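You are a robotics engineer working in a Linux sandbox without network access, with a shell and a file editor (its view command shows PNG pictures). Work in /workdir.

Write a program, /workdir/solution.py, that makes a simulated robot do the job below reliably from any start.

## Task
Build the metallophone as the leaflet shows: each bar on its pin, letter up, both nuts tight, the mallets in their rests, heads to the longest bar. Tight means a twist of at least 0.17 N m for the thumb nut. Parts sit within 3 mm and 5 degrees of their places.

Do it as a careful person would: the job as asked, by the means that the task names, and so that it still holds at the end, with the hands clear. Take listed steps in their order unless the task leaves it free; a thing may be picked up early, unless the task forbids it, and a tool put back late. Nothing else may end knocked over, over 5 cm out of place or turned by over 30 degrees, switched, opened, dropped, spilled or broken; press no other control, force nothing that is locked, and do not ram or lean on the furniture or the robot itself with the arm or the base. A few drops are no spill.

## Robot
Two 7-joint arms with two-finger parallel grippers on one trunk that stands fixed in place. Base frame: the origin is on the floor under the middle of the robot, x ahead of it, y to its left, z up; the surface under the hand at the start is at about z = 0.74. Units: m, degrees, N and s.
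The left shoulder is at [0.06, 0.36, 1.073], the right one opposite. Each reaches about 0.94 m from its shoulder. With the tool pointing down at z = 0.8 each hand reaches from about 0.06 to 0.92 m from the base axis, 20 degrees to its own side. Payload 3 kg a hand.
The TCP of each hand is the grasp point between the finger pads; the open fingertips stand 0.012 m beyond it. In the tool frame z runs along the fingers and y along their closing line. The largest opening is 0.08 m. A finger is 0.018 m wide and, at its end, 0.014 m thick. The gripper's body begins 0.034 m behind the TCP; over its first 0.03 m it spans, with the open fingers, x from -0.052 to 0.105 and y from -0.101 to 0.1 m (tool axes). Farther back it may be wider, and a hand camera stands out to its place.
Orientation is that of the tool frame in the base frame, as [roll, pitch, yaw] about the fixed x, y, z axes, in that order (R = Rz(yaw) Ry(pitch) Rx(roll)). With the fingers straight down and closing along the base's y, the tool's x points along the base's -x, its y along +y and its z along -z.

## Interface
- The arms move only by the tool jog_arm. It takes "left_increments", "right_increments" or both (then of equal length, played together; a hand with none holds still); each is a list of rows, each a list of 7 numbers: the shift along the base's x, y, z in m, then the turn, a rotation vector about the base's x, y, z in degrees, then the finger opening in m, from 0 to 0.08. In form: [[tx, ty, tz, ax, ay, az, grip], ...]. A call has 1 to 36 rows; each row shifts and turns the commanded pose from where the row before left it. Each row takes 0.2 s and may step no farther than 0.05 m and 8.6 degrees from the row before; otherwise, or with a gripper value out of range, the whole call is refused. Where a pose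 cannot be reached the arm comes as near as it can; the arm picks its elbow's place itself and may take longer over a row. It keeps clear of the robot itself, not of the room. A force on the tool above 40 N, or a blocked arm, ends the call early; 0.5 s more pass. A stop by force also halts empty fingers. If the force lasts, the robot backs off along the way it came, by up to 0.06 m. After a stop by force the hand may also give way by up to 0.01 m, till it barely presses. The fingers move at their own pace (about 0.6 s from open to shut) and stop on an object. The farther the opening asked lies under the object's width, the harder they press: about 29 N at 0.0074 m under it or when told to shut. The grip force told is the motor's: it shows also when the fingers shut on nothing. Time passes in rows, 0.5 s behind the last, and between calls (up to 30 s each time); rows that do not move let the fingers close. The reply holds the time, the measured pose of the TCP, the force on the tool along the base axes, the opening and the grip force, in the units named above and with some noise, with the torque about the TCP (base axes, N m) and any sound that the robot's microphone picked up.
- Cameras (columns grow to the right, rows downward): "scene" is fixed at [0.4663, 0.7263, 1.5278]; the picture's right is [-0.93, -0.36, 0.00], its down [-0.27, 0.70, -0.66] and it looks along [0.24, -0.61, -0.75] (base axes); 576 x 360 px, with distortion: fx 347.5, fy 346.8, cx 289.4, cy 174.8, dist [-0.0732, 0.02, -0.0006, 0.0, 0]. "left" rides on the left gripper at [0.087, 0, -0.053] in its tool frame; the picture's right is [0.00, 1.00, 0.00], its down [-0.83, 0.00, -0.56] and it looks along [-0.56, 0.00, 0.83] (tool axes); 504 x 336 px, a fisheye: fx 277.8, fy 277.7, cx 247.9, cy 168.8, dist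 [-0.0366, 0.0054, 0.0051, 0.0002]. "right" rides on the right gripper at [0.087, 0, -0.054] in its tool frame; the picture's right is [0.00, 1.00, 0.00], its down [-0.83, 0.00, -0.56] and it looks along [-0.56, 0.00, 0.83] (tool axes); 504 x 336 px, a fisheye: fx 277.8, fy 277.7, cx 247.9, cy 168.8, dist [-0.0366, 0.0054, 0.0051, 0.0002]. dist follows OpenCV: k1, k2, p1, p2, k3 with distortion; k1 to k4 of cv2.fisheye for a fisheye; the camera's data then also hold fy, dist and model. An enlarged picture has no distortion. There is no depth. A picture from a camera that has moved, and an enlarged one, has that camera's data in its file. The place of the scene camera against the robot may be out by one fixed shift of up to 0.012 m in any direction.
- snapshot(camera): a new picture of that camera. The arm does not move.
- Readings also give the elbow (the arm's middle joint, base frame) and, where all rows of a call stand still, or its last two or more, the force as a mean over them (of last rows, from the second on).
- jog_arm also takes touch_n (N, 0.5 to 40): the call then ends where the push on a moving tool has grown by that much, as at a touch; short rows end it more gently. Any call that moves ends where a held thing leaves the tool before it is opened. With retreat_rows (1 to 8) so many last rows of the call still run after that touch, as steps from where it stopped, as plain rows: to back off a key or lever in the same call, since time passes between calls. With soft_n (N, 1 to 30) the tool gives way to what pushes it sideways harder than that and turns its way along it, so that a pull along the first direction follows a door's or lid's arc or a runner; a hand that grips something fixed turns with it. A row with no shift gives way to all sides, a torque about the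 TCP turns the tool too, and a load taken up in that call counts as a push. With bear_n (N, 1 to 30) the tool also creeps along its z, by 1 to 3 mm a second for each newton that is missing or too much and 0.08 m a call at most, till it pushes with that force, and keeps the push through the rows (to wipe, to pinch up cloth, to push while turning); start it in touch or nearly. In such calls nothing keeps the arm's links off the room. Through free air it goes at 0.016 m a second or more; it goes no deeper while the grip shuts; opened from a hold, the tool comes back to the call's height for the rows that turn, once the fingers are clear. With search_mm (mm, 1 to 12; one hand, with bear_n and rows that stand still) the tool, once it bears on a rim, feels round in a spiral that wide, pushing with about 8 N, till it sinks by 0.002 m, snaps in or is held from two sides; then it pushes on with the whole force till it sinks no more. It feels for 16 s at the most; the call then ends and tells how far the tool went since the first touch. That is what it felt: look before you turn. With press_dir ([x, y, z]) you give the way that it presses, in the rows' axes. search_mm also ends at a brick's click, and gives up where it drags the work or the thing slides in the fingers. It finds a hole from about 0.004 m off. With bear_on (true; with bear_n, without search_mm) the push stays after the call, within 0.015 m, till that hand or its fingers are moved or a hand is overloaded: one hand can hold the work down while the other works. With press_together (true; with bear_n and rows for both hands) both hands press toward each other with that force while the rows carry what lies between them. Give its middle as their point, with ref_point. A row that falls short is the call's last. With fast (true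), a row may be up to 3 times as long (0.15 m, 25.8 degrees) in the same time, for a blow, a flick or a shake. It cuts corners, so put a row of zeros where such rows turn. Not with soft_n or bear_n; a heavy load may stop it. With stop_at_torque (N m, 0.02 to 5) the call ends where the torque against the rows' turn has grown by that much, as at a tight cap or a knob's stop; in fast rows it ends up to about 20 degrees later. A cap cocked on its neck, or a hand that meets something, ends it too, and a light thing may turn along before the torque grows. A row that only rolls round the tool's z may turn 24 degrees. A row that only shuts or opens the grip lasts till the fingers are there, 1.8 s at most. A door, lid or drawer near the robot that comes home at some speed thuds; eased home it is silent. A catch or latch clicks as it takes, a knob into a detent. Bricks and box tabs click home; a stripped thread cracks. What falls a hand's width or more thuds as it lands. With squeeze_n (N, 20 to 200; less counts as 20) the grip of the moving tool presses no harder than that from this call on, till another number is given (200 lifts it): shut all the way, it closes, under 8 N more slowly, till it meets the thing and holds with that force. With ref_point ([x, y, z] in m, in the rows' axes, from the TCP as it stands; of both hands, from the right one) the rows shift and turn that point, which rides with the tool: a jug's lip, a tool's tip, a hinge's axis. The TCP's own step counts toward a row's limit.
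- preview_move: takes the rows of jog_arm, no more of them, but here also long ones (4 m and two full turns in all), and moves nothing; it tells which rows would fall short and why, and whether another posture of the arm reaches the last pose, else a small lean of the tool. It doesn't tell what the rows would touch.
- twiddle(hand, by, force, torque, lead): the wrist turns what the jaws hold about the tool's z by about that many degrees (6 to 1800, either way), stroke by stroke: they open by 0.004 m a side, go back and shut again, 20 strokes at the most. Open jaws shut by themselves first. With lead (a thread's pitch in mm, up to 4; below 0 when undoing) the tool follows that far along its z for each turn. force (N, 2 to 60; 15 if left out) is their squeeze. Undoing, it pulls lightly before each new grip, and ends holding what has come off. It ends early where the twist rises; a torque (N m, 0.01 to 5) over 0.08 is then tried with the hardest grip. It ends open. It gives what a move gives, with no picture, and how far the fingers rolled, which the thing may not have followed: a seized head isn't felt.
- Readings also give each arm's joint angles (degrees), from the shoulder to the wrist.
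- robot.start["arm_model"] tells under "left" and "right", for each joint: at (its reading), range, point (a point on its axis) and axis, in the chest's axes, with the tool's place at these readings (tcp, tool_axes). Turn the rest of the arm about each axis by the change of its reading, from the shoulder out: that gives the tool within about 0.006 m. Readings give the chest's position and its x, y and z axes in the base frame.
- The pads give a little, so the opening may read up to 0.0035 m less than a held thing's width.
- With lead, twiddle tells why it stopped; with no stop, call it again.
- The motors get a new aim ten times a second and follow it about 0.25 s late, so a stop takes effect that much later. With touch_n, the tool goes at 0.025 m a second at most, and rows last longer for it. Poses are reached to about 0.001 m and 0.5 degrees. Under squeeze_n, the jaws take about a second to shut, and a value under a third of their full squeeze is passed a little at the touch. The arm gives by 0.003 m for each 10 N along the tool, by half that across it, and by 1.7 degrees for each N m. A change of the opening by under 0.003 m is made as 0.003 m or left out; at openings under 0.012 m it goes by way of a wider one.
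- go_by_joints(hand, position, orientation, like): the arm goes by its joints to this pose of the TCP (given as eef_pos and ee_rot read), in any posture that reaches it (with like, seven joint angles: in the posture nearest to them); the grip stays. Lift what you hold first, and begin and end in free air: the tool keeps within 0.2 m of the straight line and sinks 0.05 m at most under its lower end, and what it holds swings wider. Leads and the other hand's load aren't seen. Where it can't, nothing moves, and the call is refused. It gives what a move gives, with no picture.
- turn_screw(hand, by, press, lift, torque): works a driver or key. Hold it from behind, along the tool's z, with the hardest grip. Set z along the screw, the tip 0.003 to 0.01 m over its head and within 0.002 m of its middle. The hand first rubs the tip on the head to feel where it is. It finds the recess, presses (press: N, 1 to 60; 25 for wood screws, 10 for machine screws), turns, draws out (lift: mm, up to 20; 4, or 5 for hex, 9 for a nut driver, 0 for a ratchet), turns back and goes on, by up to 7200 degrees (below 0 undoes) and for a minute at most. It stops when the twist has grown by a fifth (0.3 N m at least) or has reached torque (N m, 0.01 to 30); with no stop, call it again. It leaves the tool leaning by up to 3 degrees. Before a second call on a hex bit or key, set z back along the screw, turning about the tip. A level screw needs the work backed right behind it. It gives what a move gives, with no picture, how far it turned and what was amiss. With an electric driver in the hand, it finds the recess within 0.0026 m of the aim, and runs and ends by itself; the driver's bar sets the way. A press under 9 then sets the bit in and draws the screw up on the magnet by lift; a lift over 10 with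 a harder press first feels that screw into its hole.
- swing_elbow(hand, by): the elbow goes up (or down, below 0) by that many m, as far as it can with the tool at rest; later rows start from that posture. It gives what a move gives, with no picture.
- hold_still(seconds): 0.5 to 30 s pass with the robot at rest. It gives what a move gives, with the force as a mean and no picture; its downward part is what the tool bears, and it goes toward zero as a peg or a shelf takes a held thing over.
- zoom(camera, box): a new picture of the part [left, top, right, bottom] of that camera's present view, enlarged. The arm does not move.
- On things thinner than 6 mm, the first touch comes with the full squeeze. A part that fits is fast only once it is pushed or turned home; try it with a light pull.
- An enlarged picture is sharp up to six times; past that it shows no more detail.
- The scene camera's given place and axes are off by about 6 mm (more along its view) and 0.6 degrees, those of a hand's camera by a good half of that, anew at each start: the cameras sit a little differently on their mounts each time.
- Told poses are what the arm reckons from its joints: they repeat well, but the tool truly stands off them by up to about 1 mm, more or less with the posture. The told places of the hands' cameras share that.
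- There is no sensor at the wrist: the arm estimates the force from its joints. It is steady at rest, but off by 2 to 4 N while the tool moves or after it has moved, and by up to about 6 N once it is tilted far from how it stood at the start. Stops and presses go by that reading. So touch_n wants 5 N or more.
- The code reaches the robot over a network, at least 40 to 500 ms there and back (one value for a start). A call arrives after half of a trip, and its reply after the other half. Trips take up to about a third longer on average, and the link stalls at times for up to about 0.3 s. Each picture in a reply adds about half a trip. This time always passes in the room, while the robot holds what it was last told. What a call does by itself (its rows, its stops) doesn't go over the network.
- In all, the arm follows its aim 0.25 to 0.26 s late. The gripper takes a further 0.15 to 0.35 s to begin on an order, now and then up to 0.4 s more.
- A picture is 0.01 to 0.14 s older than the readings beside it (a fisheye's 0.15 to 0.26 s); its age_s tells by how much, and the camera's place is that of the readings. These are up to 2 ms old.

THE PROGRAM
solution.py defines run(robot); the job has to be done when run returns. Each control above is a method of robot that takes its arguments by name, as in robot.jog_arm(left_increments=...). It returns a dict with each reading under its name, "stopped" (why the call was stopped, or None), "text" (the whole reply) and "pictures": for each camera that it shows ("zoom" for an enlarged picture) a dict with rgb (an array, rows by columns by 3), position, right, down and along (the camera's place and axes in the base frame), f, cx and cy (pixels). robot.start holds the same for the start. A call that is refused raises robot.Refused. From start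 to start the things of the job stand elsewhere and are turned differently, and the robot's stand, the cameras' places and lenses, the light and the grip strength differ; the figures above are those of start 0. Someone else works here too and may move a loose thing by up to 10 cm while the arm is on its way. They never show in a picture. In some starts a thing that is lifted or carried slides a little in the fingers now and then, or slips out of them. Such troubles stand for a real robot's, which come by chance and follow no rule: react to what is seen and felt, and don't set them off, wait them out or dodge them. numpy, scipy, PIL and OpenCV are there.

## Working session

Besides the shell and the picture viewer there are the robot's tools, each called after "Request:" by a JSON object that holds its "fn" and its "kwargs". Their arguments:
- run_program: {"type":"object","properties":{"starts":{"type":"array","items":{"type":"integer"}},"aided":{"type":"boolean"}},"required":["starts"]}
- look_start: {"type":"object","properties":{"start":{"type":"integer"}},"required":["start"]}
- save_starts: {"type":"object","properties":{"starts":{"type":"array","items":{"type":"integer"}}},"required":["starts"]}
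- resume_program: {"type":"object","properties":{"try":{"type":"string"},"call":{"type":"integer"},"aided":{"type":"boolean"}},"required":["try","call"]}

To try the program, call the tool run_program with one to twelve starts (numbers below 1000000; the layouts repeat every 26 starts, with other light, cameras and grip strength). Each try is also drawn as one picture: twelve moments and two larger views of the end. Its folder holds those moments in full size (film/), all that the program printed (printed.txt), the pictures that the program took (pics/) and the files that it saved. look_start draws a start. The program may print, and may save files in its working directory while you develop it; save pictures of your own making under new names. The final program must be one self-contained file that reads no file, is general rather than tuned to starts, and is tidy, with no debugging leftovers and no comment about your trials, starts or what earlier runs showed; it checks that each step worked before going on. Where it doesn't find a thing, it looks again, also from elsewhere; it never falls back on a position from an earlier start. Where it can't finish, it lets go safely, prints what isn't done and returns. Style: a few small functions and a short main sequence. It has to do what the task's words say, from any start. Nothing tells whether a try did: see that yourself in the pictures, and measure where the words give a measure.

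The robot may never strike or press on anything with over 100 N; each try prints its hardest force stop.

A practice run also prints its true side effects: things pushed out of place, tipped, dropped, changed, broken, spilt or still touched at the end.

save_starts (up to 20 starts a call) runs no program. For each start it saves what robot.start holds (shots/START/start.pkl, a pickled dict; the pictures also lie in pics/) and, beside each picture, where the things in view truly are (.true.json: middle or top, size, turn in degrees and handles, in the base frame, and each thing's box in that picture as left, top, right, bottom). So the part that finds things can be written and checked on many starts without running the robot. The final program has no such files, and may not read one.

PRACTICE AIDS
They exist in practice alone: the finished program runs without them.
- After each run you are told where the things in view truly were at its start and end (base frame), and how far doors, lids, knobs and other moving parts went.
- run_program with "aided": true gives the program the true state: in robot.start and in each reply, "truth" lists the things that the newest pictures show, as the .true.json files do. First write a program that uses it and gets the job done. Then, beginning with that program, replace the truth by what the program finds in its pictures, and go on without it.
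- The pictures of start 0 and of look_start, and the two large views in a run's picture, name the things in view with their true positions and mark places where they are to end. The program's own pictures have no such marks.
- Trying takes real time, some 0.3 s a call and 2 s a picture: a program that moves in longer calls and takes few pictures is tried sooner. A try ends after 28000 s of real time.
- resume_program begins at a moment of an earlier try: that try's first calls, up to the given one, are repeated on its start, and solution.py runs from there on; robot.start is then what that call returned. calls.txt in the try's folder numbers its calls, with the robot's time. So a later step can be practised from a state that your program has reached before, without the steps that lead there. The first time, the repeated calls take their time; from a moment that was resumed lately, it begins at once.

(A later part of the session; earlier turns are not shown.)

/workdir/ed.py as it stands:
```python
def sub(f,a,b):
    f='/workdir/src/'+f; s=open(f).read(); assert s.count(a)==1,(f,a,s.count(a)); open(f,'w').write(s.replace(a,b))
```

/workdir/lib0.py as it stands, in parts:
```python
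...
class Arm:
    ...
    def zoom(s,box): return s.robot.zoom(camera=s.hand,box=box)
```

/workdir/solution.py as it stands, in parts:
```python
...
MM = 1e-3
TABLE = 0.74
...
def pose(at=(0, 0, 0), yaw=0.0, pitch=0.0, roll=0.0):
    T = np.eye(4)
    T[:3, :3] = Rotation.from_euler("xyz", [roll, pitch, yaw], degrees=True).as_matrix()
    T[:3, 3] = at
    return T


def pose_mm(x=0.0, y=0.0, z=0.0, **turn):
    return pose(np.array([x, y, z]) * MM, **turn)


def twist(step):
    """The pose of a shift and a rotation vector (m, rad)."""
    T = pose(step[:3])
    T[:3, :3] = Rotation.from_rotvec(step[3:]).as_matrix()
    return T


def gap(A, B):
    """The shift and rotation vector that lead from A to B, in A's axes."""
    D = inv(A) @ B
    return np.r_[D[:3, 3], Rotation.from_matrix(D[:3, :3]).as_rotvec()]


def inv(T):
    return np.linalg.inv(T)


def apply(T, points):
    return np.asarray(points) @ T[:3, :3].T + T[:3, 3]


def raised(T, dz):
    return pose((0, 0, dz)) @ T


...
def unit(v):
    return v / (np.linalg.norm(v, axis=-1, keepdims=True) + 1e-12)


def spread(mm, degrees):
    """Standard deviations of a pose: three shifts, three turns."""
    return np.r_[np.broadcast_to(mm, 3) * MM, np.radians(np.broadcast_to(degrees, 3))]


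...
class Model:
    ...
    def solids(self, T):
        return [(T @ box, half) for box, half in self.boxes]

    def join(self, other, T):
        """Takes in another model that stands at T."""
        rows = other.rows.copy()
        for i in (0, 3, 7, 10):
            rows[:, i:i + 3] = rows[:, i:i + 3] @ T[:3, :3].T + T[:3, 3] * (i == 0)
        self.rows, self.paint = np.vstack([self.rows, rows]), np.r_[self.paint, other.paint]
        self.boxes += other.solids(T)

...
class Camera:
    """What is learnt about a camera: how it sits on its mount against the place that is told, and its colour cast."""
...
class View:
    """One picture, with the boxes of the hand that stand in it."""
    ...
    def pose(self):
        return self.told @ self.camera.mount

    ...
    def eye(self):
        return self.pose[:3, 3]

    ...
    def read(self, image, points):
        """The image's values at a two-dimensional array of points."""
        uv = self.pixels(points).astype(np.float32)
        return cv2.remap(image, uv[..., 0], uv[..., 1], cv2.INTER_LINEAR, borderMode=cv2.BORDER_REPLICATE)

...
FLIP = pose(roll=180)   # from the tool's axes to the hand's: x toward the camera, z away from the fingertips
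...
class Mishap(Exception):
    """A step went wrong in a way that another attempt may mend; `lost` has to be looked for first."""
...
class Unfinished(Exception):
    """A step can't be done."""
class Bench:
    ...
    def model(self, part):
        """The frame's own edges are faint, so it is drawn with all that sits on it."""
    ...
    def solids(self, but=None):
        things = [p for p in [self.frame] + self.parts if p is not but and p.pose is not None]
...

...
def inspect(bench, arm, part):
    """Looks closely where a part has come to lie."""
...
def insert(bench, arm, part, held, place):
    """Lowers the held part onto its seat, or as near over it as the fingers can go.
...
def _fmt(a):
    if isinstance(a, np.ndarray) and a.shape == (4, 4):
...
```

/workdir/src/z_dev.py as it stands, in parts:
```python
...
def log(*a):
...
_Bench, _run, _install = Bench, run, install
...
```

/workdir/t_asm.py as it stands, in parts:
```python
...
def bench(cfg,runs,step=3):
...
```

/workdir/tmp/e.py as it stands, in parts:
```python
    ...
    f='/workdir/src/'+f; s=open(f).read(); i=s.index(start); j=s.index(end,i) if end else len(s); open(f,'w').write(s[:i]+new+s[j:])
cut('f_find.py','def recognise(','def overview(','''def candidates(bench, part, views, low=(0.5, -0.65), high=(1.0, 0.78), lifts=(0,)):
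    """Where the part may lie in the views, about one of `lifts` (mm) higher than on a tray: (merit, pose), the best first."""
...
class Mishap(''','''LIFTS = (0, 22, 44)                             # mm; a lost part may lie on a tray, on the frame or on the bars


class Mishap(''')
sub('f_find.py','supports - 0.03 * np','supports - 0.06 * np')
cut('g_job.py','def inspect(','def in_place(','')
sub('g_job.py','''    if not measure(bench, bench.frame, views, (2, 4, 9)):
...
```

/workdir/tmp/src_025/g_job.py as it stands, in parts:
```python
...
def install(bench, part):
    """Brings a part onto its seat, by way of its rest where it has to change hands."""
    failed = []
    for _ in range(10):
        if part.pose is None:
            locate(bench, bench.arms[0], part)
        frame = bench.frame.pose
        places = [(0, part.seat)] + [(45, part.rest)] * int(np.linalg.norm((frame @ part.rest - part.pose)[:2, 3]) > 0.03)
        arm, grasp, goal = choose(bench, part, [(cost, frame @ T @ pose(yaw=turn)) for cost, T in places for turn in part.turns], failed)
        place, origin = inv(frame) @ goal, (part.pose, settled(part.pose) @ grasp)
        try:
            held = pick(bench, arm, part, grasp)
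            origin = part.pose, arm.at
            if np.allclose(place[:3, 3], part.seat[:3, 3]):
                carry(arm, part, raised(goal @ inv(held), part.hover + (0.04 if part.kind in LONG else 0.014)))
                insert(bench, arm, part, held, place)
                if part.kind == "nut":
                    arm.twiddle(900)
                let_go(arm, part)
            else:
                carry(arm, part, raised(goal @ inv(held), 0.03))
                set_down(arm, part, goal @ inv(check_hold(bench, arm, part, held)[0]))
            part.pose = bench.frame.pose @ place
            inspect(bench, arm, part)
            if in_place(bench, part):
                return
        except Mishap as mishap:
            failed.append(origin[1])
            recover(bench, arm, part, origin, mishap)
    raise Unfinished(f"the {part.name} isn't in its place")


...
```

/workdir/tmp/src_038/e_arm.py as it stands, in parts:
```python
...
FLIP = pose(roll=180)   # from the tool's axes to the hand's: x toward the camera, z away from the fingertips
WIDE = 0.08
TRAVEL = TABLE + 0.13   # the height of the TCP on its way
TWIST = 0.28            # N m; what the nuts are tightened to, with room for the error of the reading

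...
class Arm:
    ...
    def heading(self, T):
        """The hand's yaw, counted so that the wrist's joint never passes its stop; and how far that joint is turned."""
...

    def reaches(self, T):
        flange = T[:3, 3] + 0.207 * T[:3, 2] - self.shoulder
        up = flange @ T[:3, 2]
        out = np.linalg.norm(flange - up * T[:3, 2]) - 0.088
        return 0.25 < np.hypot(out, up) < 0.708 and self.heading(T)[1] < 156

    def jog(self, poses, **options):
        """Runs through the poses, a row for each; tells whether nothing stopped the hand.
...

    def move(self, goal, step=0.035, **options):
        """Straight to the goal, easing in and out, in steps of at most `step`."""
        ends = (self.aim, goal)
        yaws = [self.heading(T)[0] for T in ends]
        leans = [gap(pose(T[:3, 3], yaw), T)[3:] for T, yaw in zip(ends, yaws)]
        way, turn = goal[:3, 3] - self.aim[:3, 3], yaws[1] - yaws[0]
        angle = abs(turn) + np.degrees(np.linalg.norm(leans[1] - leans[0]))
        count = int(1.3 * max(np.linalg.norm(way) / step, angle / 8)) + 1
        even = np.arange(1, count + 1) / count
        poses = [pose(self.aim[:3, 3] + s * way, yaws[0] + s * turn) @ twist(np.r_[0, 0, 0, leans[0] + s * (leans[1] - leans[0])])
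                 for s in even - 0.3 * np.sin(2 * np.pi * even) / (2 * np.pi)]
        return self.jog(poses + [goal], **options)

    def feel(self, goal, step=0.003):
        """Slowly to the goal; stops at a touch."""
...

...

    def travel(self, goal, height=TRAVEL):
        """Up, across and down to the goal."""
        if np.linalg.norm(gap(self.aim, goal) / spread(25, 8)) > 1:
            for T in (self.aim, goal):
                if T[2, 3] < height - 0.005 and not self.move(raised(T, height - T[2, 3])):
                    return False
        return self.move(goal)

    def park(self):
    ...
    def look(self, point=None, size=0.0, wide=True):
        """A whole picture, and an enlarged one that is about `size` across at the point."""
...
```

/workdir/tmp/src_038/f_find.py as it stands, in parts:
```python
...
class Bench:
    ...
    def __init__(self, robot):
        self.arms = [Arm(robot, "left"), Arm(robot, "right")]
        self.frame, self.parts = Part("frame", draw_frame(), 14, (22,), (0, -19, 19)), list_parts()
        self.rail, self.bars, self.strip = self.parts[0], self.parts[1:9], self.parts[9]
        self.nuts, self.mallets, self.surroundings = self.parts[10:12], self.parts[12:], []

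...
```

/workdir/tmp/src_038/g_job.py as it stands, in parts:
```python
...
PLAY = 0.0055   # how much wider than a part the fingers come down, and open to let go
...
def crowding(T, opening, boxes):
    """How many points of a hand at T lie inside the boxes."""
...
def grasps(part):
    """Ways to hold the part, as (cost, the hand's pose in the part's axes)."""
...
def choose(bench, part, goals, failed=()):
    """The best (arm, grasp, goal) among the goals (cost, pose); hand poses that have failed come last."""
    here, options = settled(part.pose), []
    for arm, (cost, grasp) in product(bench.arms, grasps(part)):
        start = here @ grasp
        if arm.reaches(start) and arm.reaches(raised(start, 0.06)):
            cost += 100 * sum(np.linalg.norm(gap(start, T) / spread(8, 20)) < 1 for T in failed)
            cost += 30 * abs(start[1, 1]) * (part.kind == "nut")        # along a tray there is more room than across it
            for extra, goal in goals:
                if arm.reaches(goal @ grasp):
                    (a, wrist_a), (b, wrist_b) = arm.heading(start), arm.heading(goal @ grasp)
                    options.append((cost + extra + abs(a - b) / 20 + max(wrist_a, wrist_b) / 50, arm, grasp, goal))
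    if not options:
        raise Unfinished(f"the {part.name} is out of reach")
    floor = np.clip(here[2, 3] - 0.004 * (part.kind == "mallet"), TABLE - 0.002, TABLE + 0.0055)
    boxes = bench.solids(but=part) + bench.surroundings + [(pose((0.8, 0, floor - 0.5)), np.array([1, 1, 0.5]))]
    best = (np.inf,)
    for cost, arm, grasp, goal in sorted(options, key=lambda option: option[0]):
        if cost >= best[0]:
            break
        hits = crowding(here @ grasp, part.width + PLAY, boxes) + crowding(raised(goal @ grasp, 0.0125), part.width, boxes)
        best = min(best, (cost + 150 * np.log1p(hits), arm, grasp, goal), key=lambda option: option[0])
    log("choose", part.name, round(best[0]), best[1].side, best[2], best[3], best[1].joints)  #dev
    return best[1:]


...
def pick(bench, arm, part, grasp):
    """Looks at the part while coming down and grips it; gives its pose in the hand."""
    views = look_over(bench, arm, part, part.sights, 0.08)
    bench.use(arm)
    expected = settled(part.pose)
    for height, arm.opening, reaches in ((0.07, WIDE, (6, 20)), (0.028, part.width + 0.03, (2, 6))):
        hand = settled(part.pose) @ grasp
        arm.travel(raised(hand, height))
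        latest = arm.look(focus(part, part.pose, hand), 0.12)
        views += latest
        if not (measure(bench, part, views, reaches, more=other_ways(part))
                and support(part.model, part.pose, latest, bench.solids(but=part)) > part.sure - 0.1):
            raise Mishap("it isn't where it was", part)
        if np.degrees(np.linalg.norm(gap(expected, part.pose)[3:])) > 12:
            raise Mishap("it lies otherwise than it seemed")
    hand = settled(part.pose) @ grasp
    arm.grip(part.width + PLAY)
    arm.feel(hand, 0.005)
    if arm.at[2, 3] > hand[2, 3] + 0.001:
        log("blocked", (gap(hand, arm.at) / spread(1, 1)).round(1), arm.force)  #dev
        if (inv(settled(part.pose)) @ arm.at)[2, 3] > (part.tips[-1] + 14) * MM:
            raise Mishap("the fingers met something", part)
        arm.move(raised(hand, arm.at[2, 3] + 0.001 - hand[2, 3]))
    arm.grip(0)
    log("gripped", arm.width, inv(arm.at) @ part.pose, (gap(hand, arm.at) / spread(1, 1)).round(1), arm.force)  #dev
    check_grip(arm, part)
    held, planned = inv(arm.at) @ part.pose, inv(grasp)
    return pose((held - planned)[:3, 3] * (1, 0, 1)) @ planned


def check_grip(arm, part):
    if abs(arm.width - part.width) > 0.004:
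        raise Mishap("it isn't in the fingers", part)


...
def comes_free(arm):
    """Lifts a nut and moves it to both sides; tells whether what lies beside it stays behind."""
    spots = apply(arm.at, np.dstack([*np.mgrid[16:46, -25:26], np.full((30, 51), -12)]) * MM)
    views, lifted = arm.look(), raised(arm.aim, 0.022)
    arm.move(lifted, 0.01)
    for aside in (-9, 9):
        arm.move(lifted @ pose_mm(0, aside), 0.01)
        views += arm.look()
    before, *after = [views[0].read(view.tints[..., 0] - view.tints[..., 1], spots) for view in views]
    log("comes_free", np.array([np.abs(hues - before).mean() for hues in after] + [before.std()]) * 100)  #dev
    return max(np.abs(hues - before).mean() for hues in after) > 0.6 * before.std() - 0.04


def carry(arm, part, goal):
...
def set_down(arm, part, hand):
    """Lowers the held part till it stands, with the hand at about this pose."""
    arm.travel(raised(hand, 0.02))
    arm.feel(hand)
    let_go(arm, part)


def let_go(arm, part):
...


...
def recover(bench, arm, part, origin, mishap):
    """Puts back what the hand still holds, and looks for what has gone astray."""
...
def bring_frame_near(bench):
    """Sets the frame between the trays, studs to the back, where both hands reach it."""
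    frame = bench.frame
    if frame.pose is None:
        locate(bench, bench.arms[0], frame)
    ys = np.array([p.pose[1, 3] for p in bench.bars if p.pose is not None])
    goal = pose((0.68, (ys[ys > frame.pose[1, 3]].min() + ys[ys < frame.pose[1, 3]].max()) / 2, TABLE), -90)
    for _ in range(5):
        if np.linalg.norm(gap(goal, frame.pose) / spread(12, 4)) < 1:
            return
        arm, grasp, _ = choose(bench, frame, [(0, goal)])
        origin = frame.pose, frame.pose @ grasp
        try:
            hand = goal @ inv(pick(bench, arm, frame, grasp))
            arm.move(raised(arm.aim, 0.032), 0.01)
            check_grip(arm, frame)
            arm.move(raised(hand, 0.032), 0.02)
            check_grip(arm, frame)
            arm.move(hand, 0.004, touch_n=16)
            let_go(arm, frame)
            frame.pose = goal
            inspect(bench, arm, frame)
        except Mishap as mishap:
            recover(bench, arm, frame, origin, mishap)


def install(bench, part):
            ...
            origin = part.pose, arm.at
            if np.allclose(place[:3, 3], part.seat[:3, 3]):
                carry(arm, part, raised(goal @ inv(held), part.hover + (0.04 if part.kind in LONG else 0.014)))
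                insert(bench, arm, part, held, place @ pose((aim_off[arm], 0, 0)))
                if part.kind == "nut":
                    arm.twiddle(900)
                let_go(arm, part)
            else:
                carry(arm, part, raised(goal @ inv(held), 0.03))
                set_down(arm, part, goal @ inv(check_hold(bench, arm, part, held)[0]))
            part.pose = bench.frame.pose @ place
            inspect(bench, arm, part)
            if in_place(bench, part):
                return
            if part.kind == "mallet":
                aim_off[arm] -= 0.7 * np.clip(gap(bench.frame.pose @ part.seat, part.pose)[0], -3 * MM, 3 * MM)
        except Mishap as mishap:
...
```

```bash
cd /workdir && cat > tmp/x.py <<'EOF'
import sys, glob, json, os, re
sys.path.insert(0,'/workdir')
from solution import *
from PIL import Image
def load(f):
    d=json.load(open(f[:-4]+'.json')); d['rgb']=np.array(Image.open(f).convert('RGB')); return View(d, Camera())
lp=np.eye(4); lp[:3,:3]=np.array([[0,1,0],[-.829,0,-.559],[-.559,0,.829]]).T; lp[:3,3]=(0.087,0,-0.053); lp=inv(FLIP)@lp
for run in ['038_start16']+[os.path.basename(d) for d in sorted(glob.glob('runs/039_*'))]:
    fs={int(os.path.basename(f).split('_')[0]):f for f in glob.glob('runs/%s/pics/*.png'%run) if 'zoom' not in f and 'scene' not in f}
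    zs={int(os.path.basename(f).split('_')[0]) for f in glob.glob('runs/%s/pics/*zoom.png'%run)}
    for n in sorted(fs):
        if n>400 and n+3 in fs and n+5 in fs and not {n+1,n+4,n+6}&zs:
            vs=[load(fs[k]) for k in (n,n+3,n+5)]
            hands=[v.pose@inv(lp) for v in vs]
            if not 0.015<hands[1][2,3]-hands[0][2,3]<0.03: continue
            out=[]
            for feat in (lambda v:v.tints[...,0]-v.tints[...,1], lambda v: cv2.GaussianBlur(v.tints[...,2],(0,0),1)-cv2.GaussianBlur(v.tints[...,2],(0,0),4)):
                g=np.dstack([*np.mgrid[16:46,-25:26],np.full((30,51),-12)])*MM
                b=vs[0].read(feat(vs[0]),apply(hands[0],g))
                w=np.mean([np.abs(v.read(feat(v),apply(hands[0],g))-b).mean() for v in vs[1:]])
                h=np.mean([np.abs(v.read(feat(v),apply(H,g))-b).mean() for v,H in zip(vs[1:],hands[1:])])
                out.append("world %.3f hand %.3f ratio %.2f"%(w,h,h/w))
            print(run,n,' | '.join(out))
EOF
python3 - < tmp/x.py
```

```text
038_start16 587 world 0.192 hand 0.147 ratio 0.76 | world 0.032 hand 0.033 ratio 1.03
038_start16 612 world 0.211 hand 0.132 ratio 0.62 | world 0.038 hand 0.044 ratio 1.18
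038_start16 642 world 0.047 hand 0.142 ratio 3.01 | world 0.070 hand 0.076 ratio 1.09
038_start16 675 world 0.134 hand 0.211 ratio 1.57 | world 0.033 hand 0.056 ratio 1.71
038_start16 708 world 0.026 hand 0.031 ratio 1.20 | world 0.040 hand 0.057 ratio 1.41
039_start10 567 world 0.042 hand 0.100 ratio 2.39 | world 0.021 hand 0.033 ratio 1.57
039_start10 646 world 0.051 hand 0.193 ratio 3.78 | world 0.046 hand 0.079 ratio 1.73
039_start11 573 world 0.079 hand 0.313 ratio 3.99 | world 0.057 hand 0.070 ratio 1.24
039_start11 641 world 0.053 hand 0.162 ratio 3.05 | world 0.038 hand 0.056 ratio 1.47
039_start14 546 world 0.036 hand 0.280 ratio 7.68 | world 0.030 hand 0.058 ratio 1.92
039_start14 617 world 0.061 hand 0.115 ratio 1.90 | world 0.053 hand 0.058 ratio 1.09
039_start15 592 world 0.057 hand 0.297 ratio 5.21 | world 0.037 hand 0.053 ratio 1.41
039_start15 668 world 0.063 hand 0.163 ratio 2.56 | world 0.044 hand 0.059 ratio 1.36
039_start17 666 world 0.067 hand 0.199 ratio 2.96 | world 0.037 hand 0.054 ratio 1.46
039_start18 687 world 0.055 hand 0.289 ratio 5.21 | world 0.052 hand 0.054 ratio 1.03
039_start18 758 world 0.063 hand 0.169 ratio 2.68 | world 0.047 hand 0.068 ratio 1.44
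039_start19 531 world 0.048 hand 0.243 ratio 5.03 | world 0.035 hand 0.054 ratio 1.54
039_start19 601 world 0.033 hand 0.178 ratio 5.32 | world 0.040 hand 0.065 ratio 1.62
039_start4 590 world 0.052 hand 0.286 ratio 5.50 | world 0.038 hand 0.053 ratio 1.39
039_start4 659 world 0.042 hand 0.174 ratio 4.15 | world 0.042 hand 0.066 ratio 1.59
039_start9 557 world 0.038 hand 0.255 ratio 6.80 | world 0.049 hand 0.048 ratio 0.98
039_start9 626 world 0.042 hand 0.169 ratio 4.02 | world 0.041 hand 0.058 ratio 1.42
```

```bash
cd /workdir && cp tmp/src_038/z_dev.py src/z_dev.py && cat > tmp/x.py <<'EOF'
from ed import sub
sub('g_job.py','''    boxes = bench.solids(but=part) + bench.surroundings + [(pose((0.8, 0, floor - 0.5)), np.array([1, 1, 0.5]))]
''','''    boxes = bench.solids(but=part) + part.model.solids(here) + bench.surroundings + [(pose((0.8, 0, floor - 0.5)), np.array([1, 1, 0.5]))]
''')
sub('g_job.py','''    """Lifts a nut and moves it to both sides; tells whether what lies beside it stays behind."""
    spots = apply(arm.at, np.dstack([*np.mgrid[16:46, -25:26], np.full((30, 51), -12)]) * MM)
    views, lifted = arm.look(), raised(arm.aim, 0.022)
    arm.move(lifted, 0.01)
    for aside in (-9, 9):
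        arm.move(lifted @ pose_mm(0, aside), 0.01)
        views += arm.look()
    before, *after = [views[0].read(view.tints[..., 0] - view.tints[..., 1], spots) for view in views]
    log("comes_free", np.array([np.abs(hues - before).mean() for hues in after] + [before.std()]) * 100)  #dev
    return max(np.abs(hues - before).mean() for hues in after) > 0.6 * before.std() - 0.04
''','''    """Lifts a nut and moves it to both sides; tells whether what lies beside it stays behind rather than comes along."""
    spots = np.dstack([*np.mgrid[16:46, -25:26], np.full((30, 51), -12)]) * MM

    def hues(view, hand):
        return view.read(view.tints[..., 0] - view.tints[..., 1], apply(hand, spots))

    start, lifted, changes = arm.at, raised(arm.aim, 0.022), []
    before = hues(arm.look()[0], start)
    arm.move(lifted, 0.01)
    for aside in (-9, 9):
        arm.move(lifted @ pose_mm(0, aside), 0.01)
        view = arm.look()[0]
        changes.append([np.abs(hues(view, hand) - before).mean() for hand in (start, arm.at)])
    on_table, at_hand = np.mean(changes, 0)
    log("comes_free", np.array([on_table, at_hand]) * 100)  #dev
    return on_table < max(at_hand, 0.12)
''')
sub('g_job.py','''    arm.travel(raised(hand, 0.02))
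    arm.feel(hand)
    let_go(arm, part)
''','''    arm.travel(raised(hand, 0.035))
    arm.feel(hand)
    let_go(arm, part)
''')
sub('g_job.py','carry(arm, part, raised(goal @ inv(held), 0.03))','carry(arm, part, raised(goal @ inv(held), 0.035))')
sub('g_job.py','''        arm.travel(raised(hand, height))
        latest''','''        if not arm.travel(raised(hand, height)):
            raise Mishap("the hand didn't get there")
        latest''')
sub('g_job.py','''    for _ in range(5):
        if np.linalg.norm(gap(goal, frame.pose) / spread(12, 4)) < 1:
            return
        arm, grasp, _ = choose(bench, frame, [(0, goal)])
        origin = frame.pose, frame.pose @ grasp
        try:
            hand = goal @ inv(pick(bench, arm, frame, grasp))
            arm.move(raised(arm.aim, 0.032), 0.01)
            check_grip(arm, frame)
            arm.move(raised(hand, 0.032), 0.02)
            check_grip(arm, frame)
            arm.move(hand, 0.004, touch_n=16)
            let_go(arm, frame)
            frame.pose = goal
            inspect(bench, arm, frame)
        except Mishap as mishap:
            recover(bench, arm, frame, origin, mishap)
''','''    failed = []
    for _ in range(8):
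        if np.linalg.norm(gap(goal, frame.pose) / spread(12, 4)) < 1:
            return
        arm, grasp, _ = choose(bench, frame, [(0, goal)], failed)
        origin = frame.pose, frame.pose @ grasp
        try:
            held = pick(bench, arm, frame, grasp)
        except Mishap as mishap:
            failed.append(origin[1])
            recover(bench, arm, frame, origin, mishap)
            continue
        hand = goal @ inv(held)
        if arm.move(raised(arm.aim, 0.032), 0.01) and holds(arm, frame):    # if it slips, it is set down where it is
            arm.move(raised(hand, 0.032), 0.02)
        log("frame carried", arm.width)  #dev
        arm.move(raised(arm.aim, hand[2, 3] - arm.aim[2, 3]), 0.004, touch_n=16)
        frame.pose = arm.at @ held
        let_go(arm, frame)
        inspect(bench, arm, frame)
    raise Unfinished("the frame can't be brought within reach")
''')
sub('g_job.py','''def check_grip(arm, part):
    if abs(arm.width - part.width) > 0.004:
''','''def holds(arm, part):
    return abs(arm.width - part.width) < 0.004


def check_grip(arm, part):
    if not holds(arm, part):
''')
sub('e_arm.py','''    def move(self, goal, step=0.035, **options):
        """Straight to the goal, easing in and out, in steps of at most `step`."""
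        ends = (self.aim, goal)
        yaws = [self.heading(T)[0] for T in ends]
        leans = [gap(pose(T[:3, 3], yaw), T)[3:] for T, yaw in zip(ends, yaws)]
        way, turn = goal[:3, 3] - self.aim[:3, 3], yaws[1] - yaws[0]
''','''    def path(self, start, goal, step=0.035):
        """Poses straight to the goal, easing in and out, at most `step` apart."""
        yaws = [self.heading(T)[0] for T in (start, goal)]
        leans = [gap(pose(T[:3, 3], yaw), T)[3:] for T, yaw in zip((start, goal), yaws)]
        way, turn = goal[:3, 3] - start[:3, 3], yaws[1] - yaws[0]
''')
sub('e_arm.py','''        poses = [pose(self.aim[:3, 3] + s * way, yaws[0] + s * turn) @ twist(np.r_[0, 0, 0, leans[0] + s * (leans[1] - leans[0])])
                 for s in even - 0.3 * np.sin(2 * np.pi * even) / (2 * np.pi)]
        return self.jog(poses + [goal], **options)
''','''        return [pose(start[:3, 3] + s * way, yaws[0] + s * turn) @ twist(np.r_[0, 0, 0, leans[0] + s * (leans[1] - leans[0])])
                for s in even - 0.3 * np.sin(2 * np.pi * even) / (2 * np.pi)]

    def move(self, goal, step=0.035, **options):
        return self.jog(self.path(self.aim, goal, step) + [goal], **options)
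''')
sub('e_arm.py','''    def travel(self, goal, height=TRAVEL):
        """Up, across and down to the goal."""
        if np.linalg.norm(gap(self.aim, goal) / spread(25, 8)) > 1:
            for T in (self.aim, goal):
                if T[2, 3] < height - 0.005 and not self.move(raised(T, height - T[2, 3])):
                    return False
        return self.move(goal)
''','''    def travel(self, goal):
        """Up, across and down to the goal; a turn that would overstretch the arm is made nearer to the shoulder."""
        stops = []
        if np.linalg.norm(gap(self.aim, goal) / spread(25, 8)) > 1:
            ends = [raised(T, max(TRAVEL - T[2, 3], 0)) for T in (self.aim, goal)]
            if max(map(self.stretch, self.path(*ends))) > max(REACH, *map(self.stretch, ends)) + 0.004:
                near = ends[1][:3, 3] + 0.15 * unit((self.shoulder - goal[:3, 3]) * (1, 1, 0))
                stops = [pose(near - T[:3, 3]) @ T for T in ends]
                log("DETOUR", *ends)  #dev
            stops = ends[:1] * (self.aim[2, 3] < TRAVEL - 0.005) + stops + ends[1:] * (goal[2, 3] < TRAVEL - 0.005)
        return all(self.move(T) for T in stops + [goal])
''')
sub('e_arm.py','''    def reaches(self, T):
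        flange = T[:3, 3] + 0.207 * T[:3, 2] - self.shoulder
        up = flange @ T[:3, 2]
        out = np.linalg.norm(flange - up * T[:3, 2]) - 0.088
        return 0.25 < np.hypot(out, up) < 0.708 and self.heading(T)[1] < 156
''','''    def stretch(self, T):
        """How far the wrist is from the shoulder with the hand at T."""
        flange = T[:3, 3] + 0.207 * T[:3, 2] - self.shoulder
        up = flange @ T[:3, 2]
        return np.hypot(np.linalg.norm(flange - up * T[:3, 2]) - 0.088, up)

    def reaches(self, T):
        return 0.25 < self.stretch(T) < REACH and self.heading(T)[1] < 156
''')
sub('e_arm.py','''WIDE = 0.08
''','''WIDE = 0.08
REACH = 0.708           # the farthest that the wrist is sent from the shoulder
''')
EOF
python3 - < tmp/x.py; sed -i 's/(self.aim\[2, 3\] < TRAVEL - 0.005) + stops/int(self.aim[2, 3] < TRAVEL - 0.005) + stops/; s/ends\[1:\] \* (goal\[2, 3\] < TRAVEL - 0.005)/ends[1:] * int(goal[2, 3] < TRAVEL - 0.005)/' src/e_arm.py; grep -n "ends\[:1\]" src/e_arm.py; sh mk.sh
cat > tmp/x1.py <<'EOF'
import sys, json, pickle, types, os
sys.path.insert(0,'/workdir'); os.chdir('/workdir/tmp')
import solution as S
from solution import *
S.log=lambda *a: print(*map(S._fmt,a))
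for n in range(26):
    st=pickle.load(open('/workdir/shots/%d/start.pkl'%n,'rb'))
    b=S._Bench(types.SimpleNamespace(start=st))
    th=json.load(open('/workdir/shots/%d/pics/000_scene.true.json'%n))['things']
    f=[t for t in th if 'frame' in t['name']][0]
    b.frame.pose=pose((*f['centre'][:2],TABLE),f['yaw'])
    ys=np.array([t['centre'][1] for t in th if 'bar' in t['name']]); y=f['centre'][1]
    goal=pose((0.68,(ys[ys>y].min()+ys[ys<y].max())/2,TABLE),-90)
    print(n,f['centre'][:2],f['yaw'],end=' ')
    try: choose(b,b.frame,[(0,goal)])
    except Exception as e: print(e)
EOF
python3 - < tmp/x1.py | cut -c1-120
```

```text
117:            stops = ends[:1] * int(self.aim[2, 3] < TRAVEL - 0.005) + stops + ends[1:] * int(goal[2, 3] < TRAVEL - 0.005)
0 [0.755, 0.057] 177.0 choose frame 7 left [0.0 1.3 34.0|0.0 0.0 -174.8] [680.0 84.0 740.0|0.0 0.0 -90.0] [16.7 -0.7 6.6
1 [0.74, -0.007] 175.0 choose frame 40 right [18.9 3.0 34.0|0.0 0.0 5.2] [680.0 -12.5 740.0|0.0 0.0 -90.0] [0.3 -7.7 -1.
2 [0.758, 0.021] -167.0 choose frame 6 left [0.0 1.3 34.0|0.0 0.0 -174.8] [680.0 30.5 740.0|0.0 0.0 -90.0] [12.0 19.3 6.
3 [0.76, 0.135] -171.0 choose frame 26 left [-18.9 -0.4 34.0|0.0 0.0 -174.8] [680.0 131.0 740.0|0.0 0.0 -90.0] [5.5 5.2 
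4 [0.742, 0.072] -89.0 choose frame 0 left [0.0 1.3 34.0|0.0 0.0 -174.8] [680.0 80.5 740.0|0.0 0.0 -90.0] [17.8 -12.5 6.
5 [0.807, 0.088] -88.0 choose frame 20 left [-18.9 -0.4 34.0|0.0 0.0 -174.8] [680.0 80.0 740.0|0.0 0.0 -90.0] [11.4 -10.
6 [0.769, -0.058] -174.0 choose frame 5 right [0.0 1.3 34.0|0.0 0.0 5.2] [680.0 -14.0 740.0|0.0 0.0 -90.0] [0.7 -3.6 0.3
7 [0.799, 0.029] -97.0 choose frame 483 left [0.0 1.3 35.7|0.0 22.0 -174.8] [680.0 27.5 740.0|0.0 0.0 -90.0] [19.1 11.9 
8 [0.77, 0.011] 172.0 choose frame 19 left [0.0 1.3 35.2|0.0 -12.0 -174.8] [680.0 80.0 740.0|0.0 0.0 -90.0] [14.1 2.1 5.
9 [0.758, 0.07] -88.0 choose frame 0 left [0.0 1.3 34.0|0.0 0.0 -174.8] [680.0 77.0 740.0|0.0 0.0 -90.0] [10.8 1.6 4.5 1
10 [0.804, 0.086] -90.0 choose frame 20 left [-18.9 -0.4 34.0|0.0 0.0 -174.8] [680.0 85.5 740.0|0.0 0.0 -90.0] [8.8 -10.
11 [0.753, 0.127] -96.0 choose frame 1 left [0.0 1.3 34.0|0.0 0.0 -174.8] [680.0 130.5 740.0|0.0 0.0 -90.0] [9.6 -9.5 6.
12 [0.78, 0.125] -92.0 choose frame 1 left [0.0 1.3 34.0|0.0 0.0 -174.8] [680.0 125.5 740.0|0.0 0.0 -90.0] [15.1 -6.4 5.
13 [0.753, -0.022] -87.0 choose frame 1 right [0.0 1.3 34.0|0.0 0.0 5.2] [680.0 -20.5 740.0|0.0 0.0 -90.0] [-0.3 -19.9 -
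14 [0.781, 0.071] -91.0 choose frame 0 left [0.0 1.3 34.0|0.0 0.0 -174.8] [680.0 77.5 740.0|0.0 0.0 -90.0] [10.8 12.0 4.
15 [0.757, 0.133] -85.0 choose frame 1 left [0.0 1.3 34.0|0.0 0.0 -174.8] [680.0 131.5 740.0|0.0 0.0 -90.0] [12.5 -6.6 5
16 [0.743, 0.086] 180.0 choose frame 7 left [0.0 1.3 34.0|0.0 0.0 -174.8] [680.0 134.5 740.0|0.0 0.0 -90.0] [7.3 -8.0 6.
17 [0.771, 0.22] 3.0 choose frame 6 left [0.0 1.3 34.0|0.0 0.0 -174.8] [680.0 180.5 740.0|0.0 0.0 -90.0] [3.3 -17.5 5.3 
18 [0.794, 0.133] -94.0 choose frame 1 left [0.0 1.3 34.0|0.0 0.0 -174.8] [680.0 132.5 740.0|0.0 0.0 -90.0] [7.7 -15.6 5
19 [0.736, 0.079] -84.0 choose frame 1 left [0.0 1.3 34.0|0.0 0.0 -174.8] [680.0 76.5 740.0|0.0 0.0 -90.0] [5.2 3.6 2.7 
20 [0.803, 0.082] -91.0 choose frame 20 left [-18.9 -0.4 34.0|0.0 0.0 -174.8] [680.0 84.0 740.0|0.0 0.0 -90.0] [-40.0 -1
21 [0.805, 0.084] -90.0 choose frame 20 left [-18.9 -0.4 34.0|0.0 0.0 -174.8] [680.0 84.5 740.0|0.0 0.0 -90.0] [8.2 -12.
22 [0.767, 0.074] -86.0 choose frame 1 left [0.0 1.3 34.0|0.0 0.0 -174.8] [680.0 76.5 740.0|0.0 0.0 -90.0] [12.7 0.8 5.8
23 [0.766, 0.012] -8.0 choose frame 25 left [-18.9 -0.4 34.0|0.0 0.0 -174.8] [680.0 33.5 740.0|0.0 0.0 -90.0] [15.7 12.3
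24 [0.774, -0.041] -180.0 choose frame 6 right [0.0 1.3 34.0|0.0 0.0 5.2] [680.0 26.0 740.0|0.0 0.0 -90.0] [-1.9 -12.0 -
25 [0.791, 0.076] -88.0 choose frame 0 left [0.0 1.3 34.0|0.0 0.0 -174.8] [680.0 79.5 740.0|0.0 0.0 -90.0] [7.2 1.0 2.0 
```

```bash
cd /workdir && cat > tmp/x.py <<'EOF'
from ed import sub
sub('g_job.py','bench.solids(but=part) + part.model.solids(here) + bench.surroundings','bench.solids(but=part) + bench.surroundings')
sub('g_job.py','''        hits = crowding(here @ grasp, part.width + PLAY, boxes) + crowding(raised(goal @ grasp, 0.0125), part.width, boxes)
''','''        hits = (crowding(here @ grasp, part.width + PLAY, boxes + part.model.solids(here))
                + crowding(raised(goal @ grasp, 0.0125), part.width, boxes))
''')
sub('f_find.py','14, (22,), (0, -19, 19))','14, (22, 29), (0, -19, 19, -38, 38, -57, 57))')
EOF
python3 - < tmp/x.py; sh mk.sh; python3 - < tmp/x1.py | cut -c1-120 | awk '$7>8 || $6>8'
cat > tmp/x2.py <<'EOF'
import sys, json, pickle, types, os
sys.path.insert(0,'/workdir'); os.chdir('/workdir/tmp')
import solution as S
from solution import *
st=pickle.load(open('/workdir/shots/7/start.pkl','rb'))
b=S._Bench(types.SimpleNamespace(start=st)); f=b.frame; f.pose=pose((0.7987,0.0287,TABLE),-96.6)
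for arm,(c,g) in product(b.arms,grasps(f)):
    T=f.pose@g
    if arm.reaches(T) and arm.reaches(raised(T,0.06)) and c<120: print(arm.side,round(c),S._fmt(g),round(arm.stretch(T),3),round(arm.heading(T)[1]),crowding(T,f.width+PLAY,f.model.solids(f.pose)))
for p in b.parts[:2]+b.parts[8:]:
    print(p.name,[(S._fmt(g),crowding(g,p.width+PLAY,p.model.solids(np.eye(4)))) for c,g in grasps(p) if crowding(g,p.width+PLAY,p.model.solids(np.eye(4)))][:3], sum(crowding(g,p.width+PLAY,p.model.solids(np.eye(4)))>0 for c,g in grasps(p)), len(list(grasps(p))))
EOF
python3 - < tmp/x2.py
```

```text
0 [0.755, 0.057] 177.0 choose frame 7 left [0.0 1.3 34.0|0.0 0.0 -174.8] [680.0 84.0 740.0|0.0 0.0 -90.0] [16.7 -0.7 6.6
1 [0.74, -0.007] 175.0 choose frame 6 right [0.0 1.3 34.0|0.0 0.0 5.2] [680.0 -12.5 740.0|0.0 0.0 -90.0] [0.3 -7.7 -1.2 
2 [0.758, 0.021] -167.0 choose frame 6 left [0.0 1.3 34.0|0.0 0.0 -174.8] [680.0 30.5 740.0|0.0 0.0 -90.0] [12.0 19.3 6.
3 [0.76, 0.135] -171.0 choose frame 6 left [0.0 1.3 34.0|0.0 0.0 -174.8] [680.0 131.0 740.0|0.0 0.0 -90.0] [5.5 5.2 -0.4
4 [0.742, 0.072] -89.0 choose frame 0 left [0.0 1.3 34.0|0.0 0.0 -174.8] [680.0 80.5 740.0|0.0 0.0 -90.0] [17.8 -12.5 6.
5 [0.807, 0.088] -88.0 choose frame 20 left [-18.9 -0.4 34.0|0.0 0.0 -174.8] [680.0 80.0 740.0|0.0 0.0 -90.0] [11.4 -10.
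6 [0.769, -0.058] -174.0 choose frame 5 right [0.0 1.3 34.0|0.0 0.0 5.2] [680.0 -14.0 740.0|0.0 0.0 -90.0] [0.7 -3.6 0.3
7 [0.799, 0.029] -97.0 choose frame 135 left [-37.8 -2.1 42.2|0.0 12.0 -174.8] [680.0 27.5 740.0|0.0 0.0 -90.0] [19.1 11
8 [0.77, 0.011] 172.0 choose frame 19 left [0.0 1.3 35.2|0.0 -12.0 -174.8] [680.0 80.0 740.0|0.0 0.0 -90.0] [14.1 2.1 5.
9 [0.758, 0.07] -88.0 choose frame 0 left [0.0 1.3 34.0|0.0 0.0 -174.8] [680.0 77.0 740.0|0.0 0.0 -90.0] [10.8 1.6 4.5 1
10 [0.804, 0.086] -90.0 choose frame 20 left [-18.9 -0.4 34.0|0.0 0.0 -174.8] [680.0 85.5 740.0|0.0 0.0 -90.0] [8.8 -10.
11 [0.753, 0.127] -96.0 choose frame 1 left [0.0 1.3 34.0|0.0 0.0 -174.8] [680.0 130.5 740.0|0.0 0.0 -90.0] [9.6 -9.5 6.
12 [0.78, 0.125] -92.0 choose frame 1 left [0.0 1.3 34.0|0.0 0.0 -174.8] [680.0 125.5 740.0|0.0 0.0 -90.0] [15.1 -6.4 5.
13 [0.753, -0.022] -87.0 choose frame 1 right [0.0 1.3 34.0|0.0 0.0 5.2] [680.0 -20.5 740.0|0.0 0.0 -90.0] [-0.3 -19.9 -
14 [0.781, 0.071] -91.0 choose frame 0 left [0.0 1.3 34.0|0.0 0.0 -174.8] [680.0 77.5 740.0|0.0 0.0 -90.0] [10.8 12.0 4.
15 [0.757, 0.133] -85.0 choose frame 1 left [0.0 1.3 34.0|0.0 0.0 -174.8] [680.0 131.5 740.0|0.0 0.0 -90.0] [12.5 -6.6 5
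16 [0.743, 0.086] 180.0 choose frame 7 left [0.0 1.3 34.0|0.0 0.0 -174.8] [680.0 134.5 740.0|0.0 0.0 -90.0] [7.3 -8.0 6.
17 [0.771, 0.22] 3.0 choose frame 6 left [0.0 1.3 34.0|0.0 0.0 -174.8] [680.0 180.5 740.0|0.0 0.0 -90.0] [3.3 -17.5 5.3 
18 [0.794, 0.133] -94.0 choose frame 1 left [0.0 1.3 34.0|0.0 0.0 -174.8] [680.0 132.5 740.0|0.0 0.0 -90.0] [7.7 -15.6 5
19 [0.736, 0.079] -84.0 choose frame 1 left [0.0 1.3 34.0|0.0 0.0 -174.8] [680.0 76.5 740.0|0.0 0.0 -90.0] [5.2 3.6 2.7 
20 [0.803, 0.082] -91.0 choose frame 20 left [-18.9 -0.4 34.0|0.0 0.0 -174.8] [680.0 84.0 740.0|0.0 0.0 -90.0] [-40.0 -1
21 [0.805, 0.084] -90.0 choose frame 20 left [-18.9 -0.4 34.0|0.0 0.0 -174.8] [680.0 84.5 740.0|0.0 0.0 -90.0] [8.2 -12.
22 [0.767, 0.074] -86.0 choose frame 1 left [0.0 1.3 34.0|0.0 0.0 -174.8] [680.0 76.5 740.0|0.0 0.0 -90.0] [12.7 0.8 5.8
23 [0.766, 0.012] -8.0 choose frame 5 left [0.0 1.3 34.0|0.0 0.0 -174.8] [680.0 33.5 740.0|0.0 0.0 -90.0] [15.7 12.3 4.2
24 [0.774, -0.041] -180.0 choose frame 6 right [0.0 1.3 34.0|0.0 0.0 5.2] [680.0 26.0 740.0|0.0 0.0 -90.0] [-1.9 -12.0 -
25 [0.791, 0.076] -88.0 choose frame 0 left [0.0 1.3 34.0|0.0 0.0 -174.8] [680.0 79.5 740.0|0.0 0.0 -90.0] [7.2 1.0 2.0 
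left 33 [0.0 1.3 35.7|0.0 22.0 -174.8] 0.706 22 19
left 83 [0.0 1.3 42.7|0.0 22.0 -174.8] 0.705 22 13
left 53 [-18.9 -0.4 35.7|0.0 22.0 -174.8] 0.7 24 17
left 88 [-18.9 -0.4 42.2|0.0 12.0 -174.8] 0.707 24 2
left 103 [-18.9 -0.4 42.7|0.0 22.0 -174.8] 0.699 24 13
left 78 [-37.8 -2.1 35.2|0.0 -12.0 5.2] 0.702 155 0
left 88 [-37.8 -2.1 35.7|0.0 -22.0 5.2] 0.695 155 1
left 96 [-37.8 -2.1 35.9|0.0 -30.0 5.2] 0.691 155 3
left 84 [-37.8 -2.1 35.2|0.0 12.0 -174.8] 0.702 25 6
left 99 [-37.8 -2.1 35.7|0.0 22.0 -174.8] 0.695 25 19
pin rail [('[19.0 0.0 7.9|0.0 -30.0 0.0]', np.int64(1)), ('[19.0 0.0 7.2|0.0 12.0 0.0]', np.int64(2)), ('[19.0 0.0 7.7|0.0 22.0 0.0]', np.int64(26))] 56 144
red bar [] 0 180
white bar [] 0 180
keeper strip [('[0.0 0.0 7.7|0.0 22.0 0.0]', np.int64(18)), ('[0.0 0.0 7.7|0.0 22.0 180.0]', np.int64(18)), ('[0.0 0.0 14.2|0.0 22.0 0.0]', np.int64(15))] 30 180
thumb nut [] 0 24
thumb nut [] 0 24
mallet [('[30.0 0.0 3.7|0.0 22.0 180.0]', np.int64(4)), ('[30.0 0.0 10.2|0.0 22.0 180.0]', np.int64(3)), ('[10.0 0.0 3.7|0.0 22.0 0.0]', np.int64(12))] 13 120
mallet [('[30.0 0.0 3.7|0.0 22.0 180.0]', np.int64(4)), ('[30.0 0.0 10.2|0.0 22.0 180.0]', np.int64(3)), ('[10.0 0.0 3.7|0.0 22.0 0.0]', np.int64(12))] 13 120
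```

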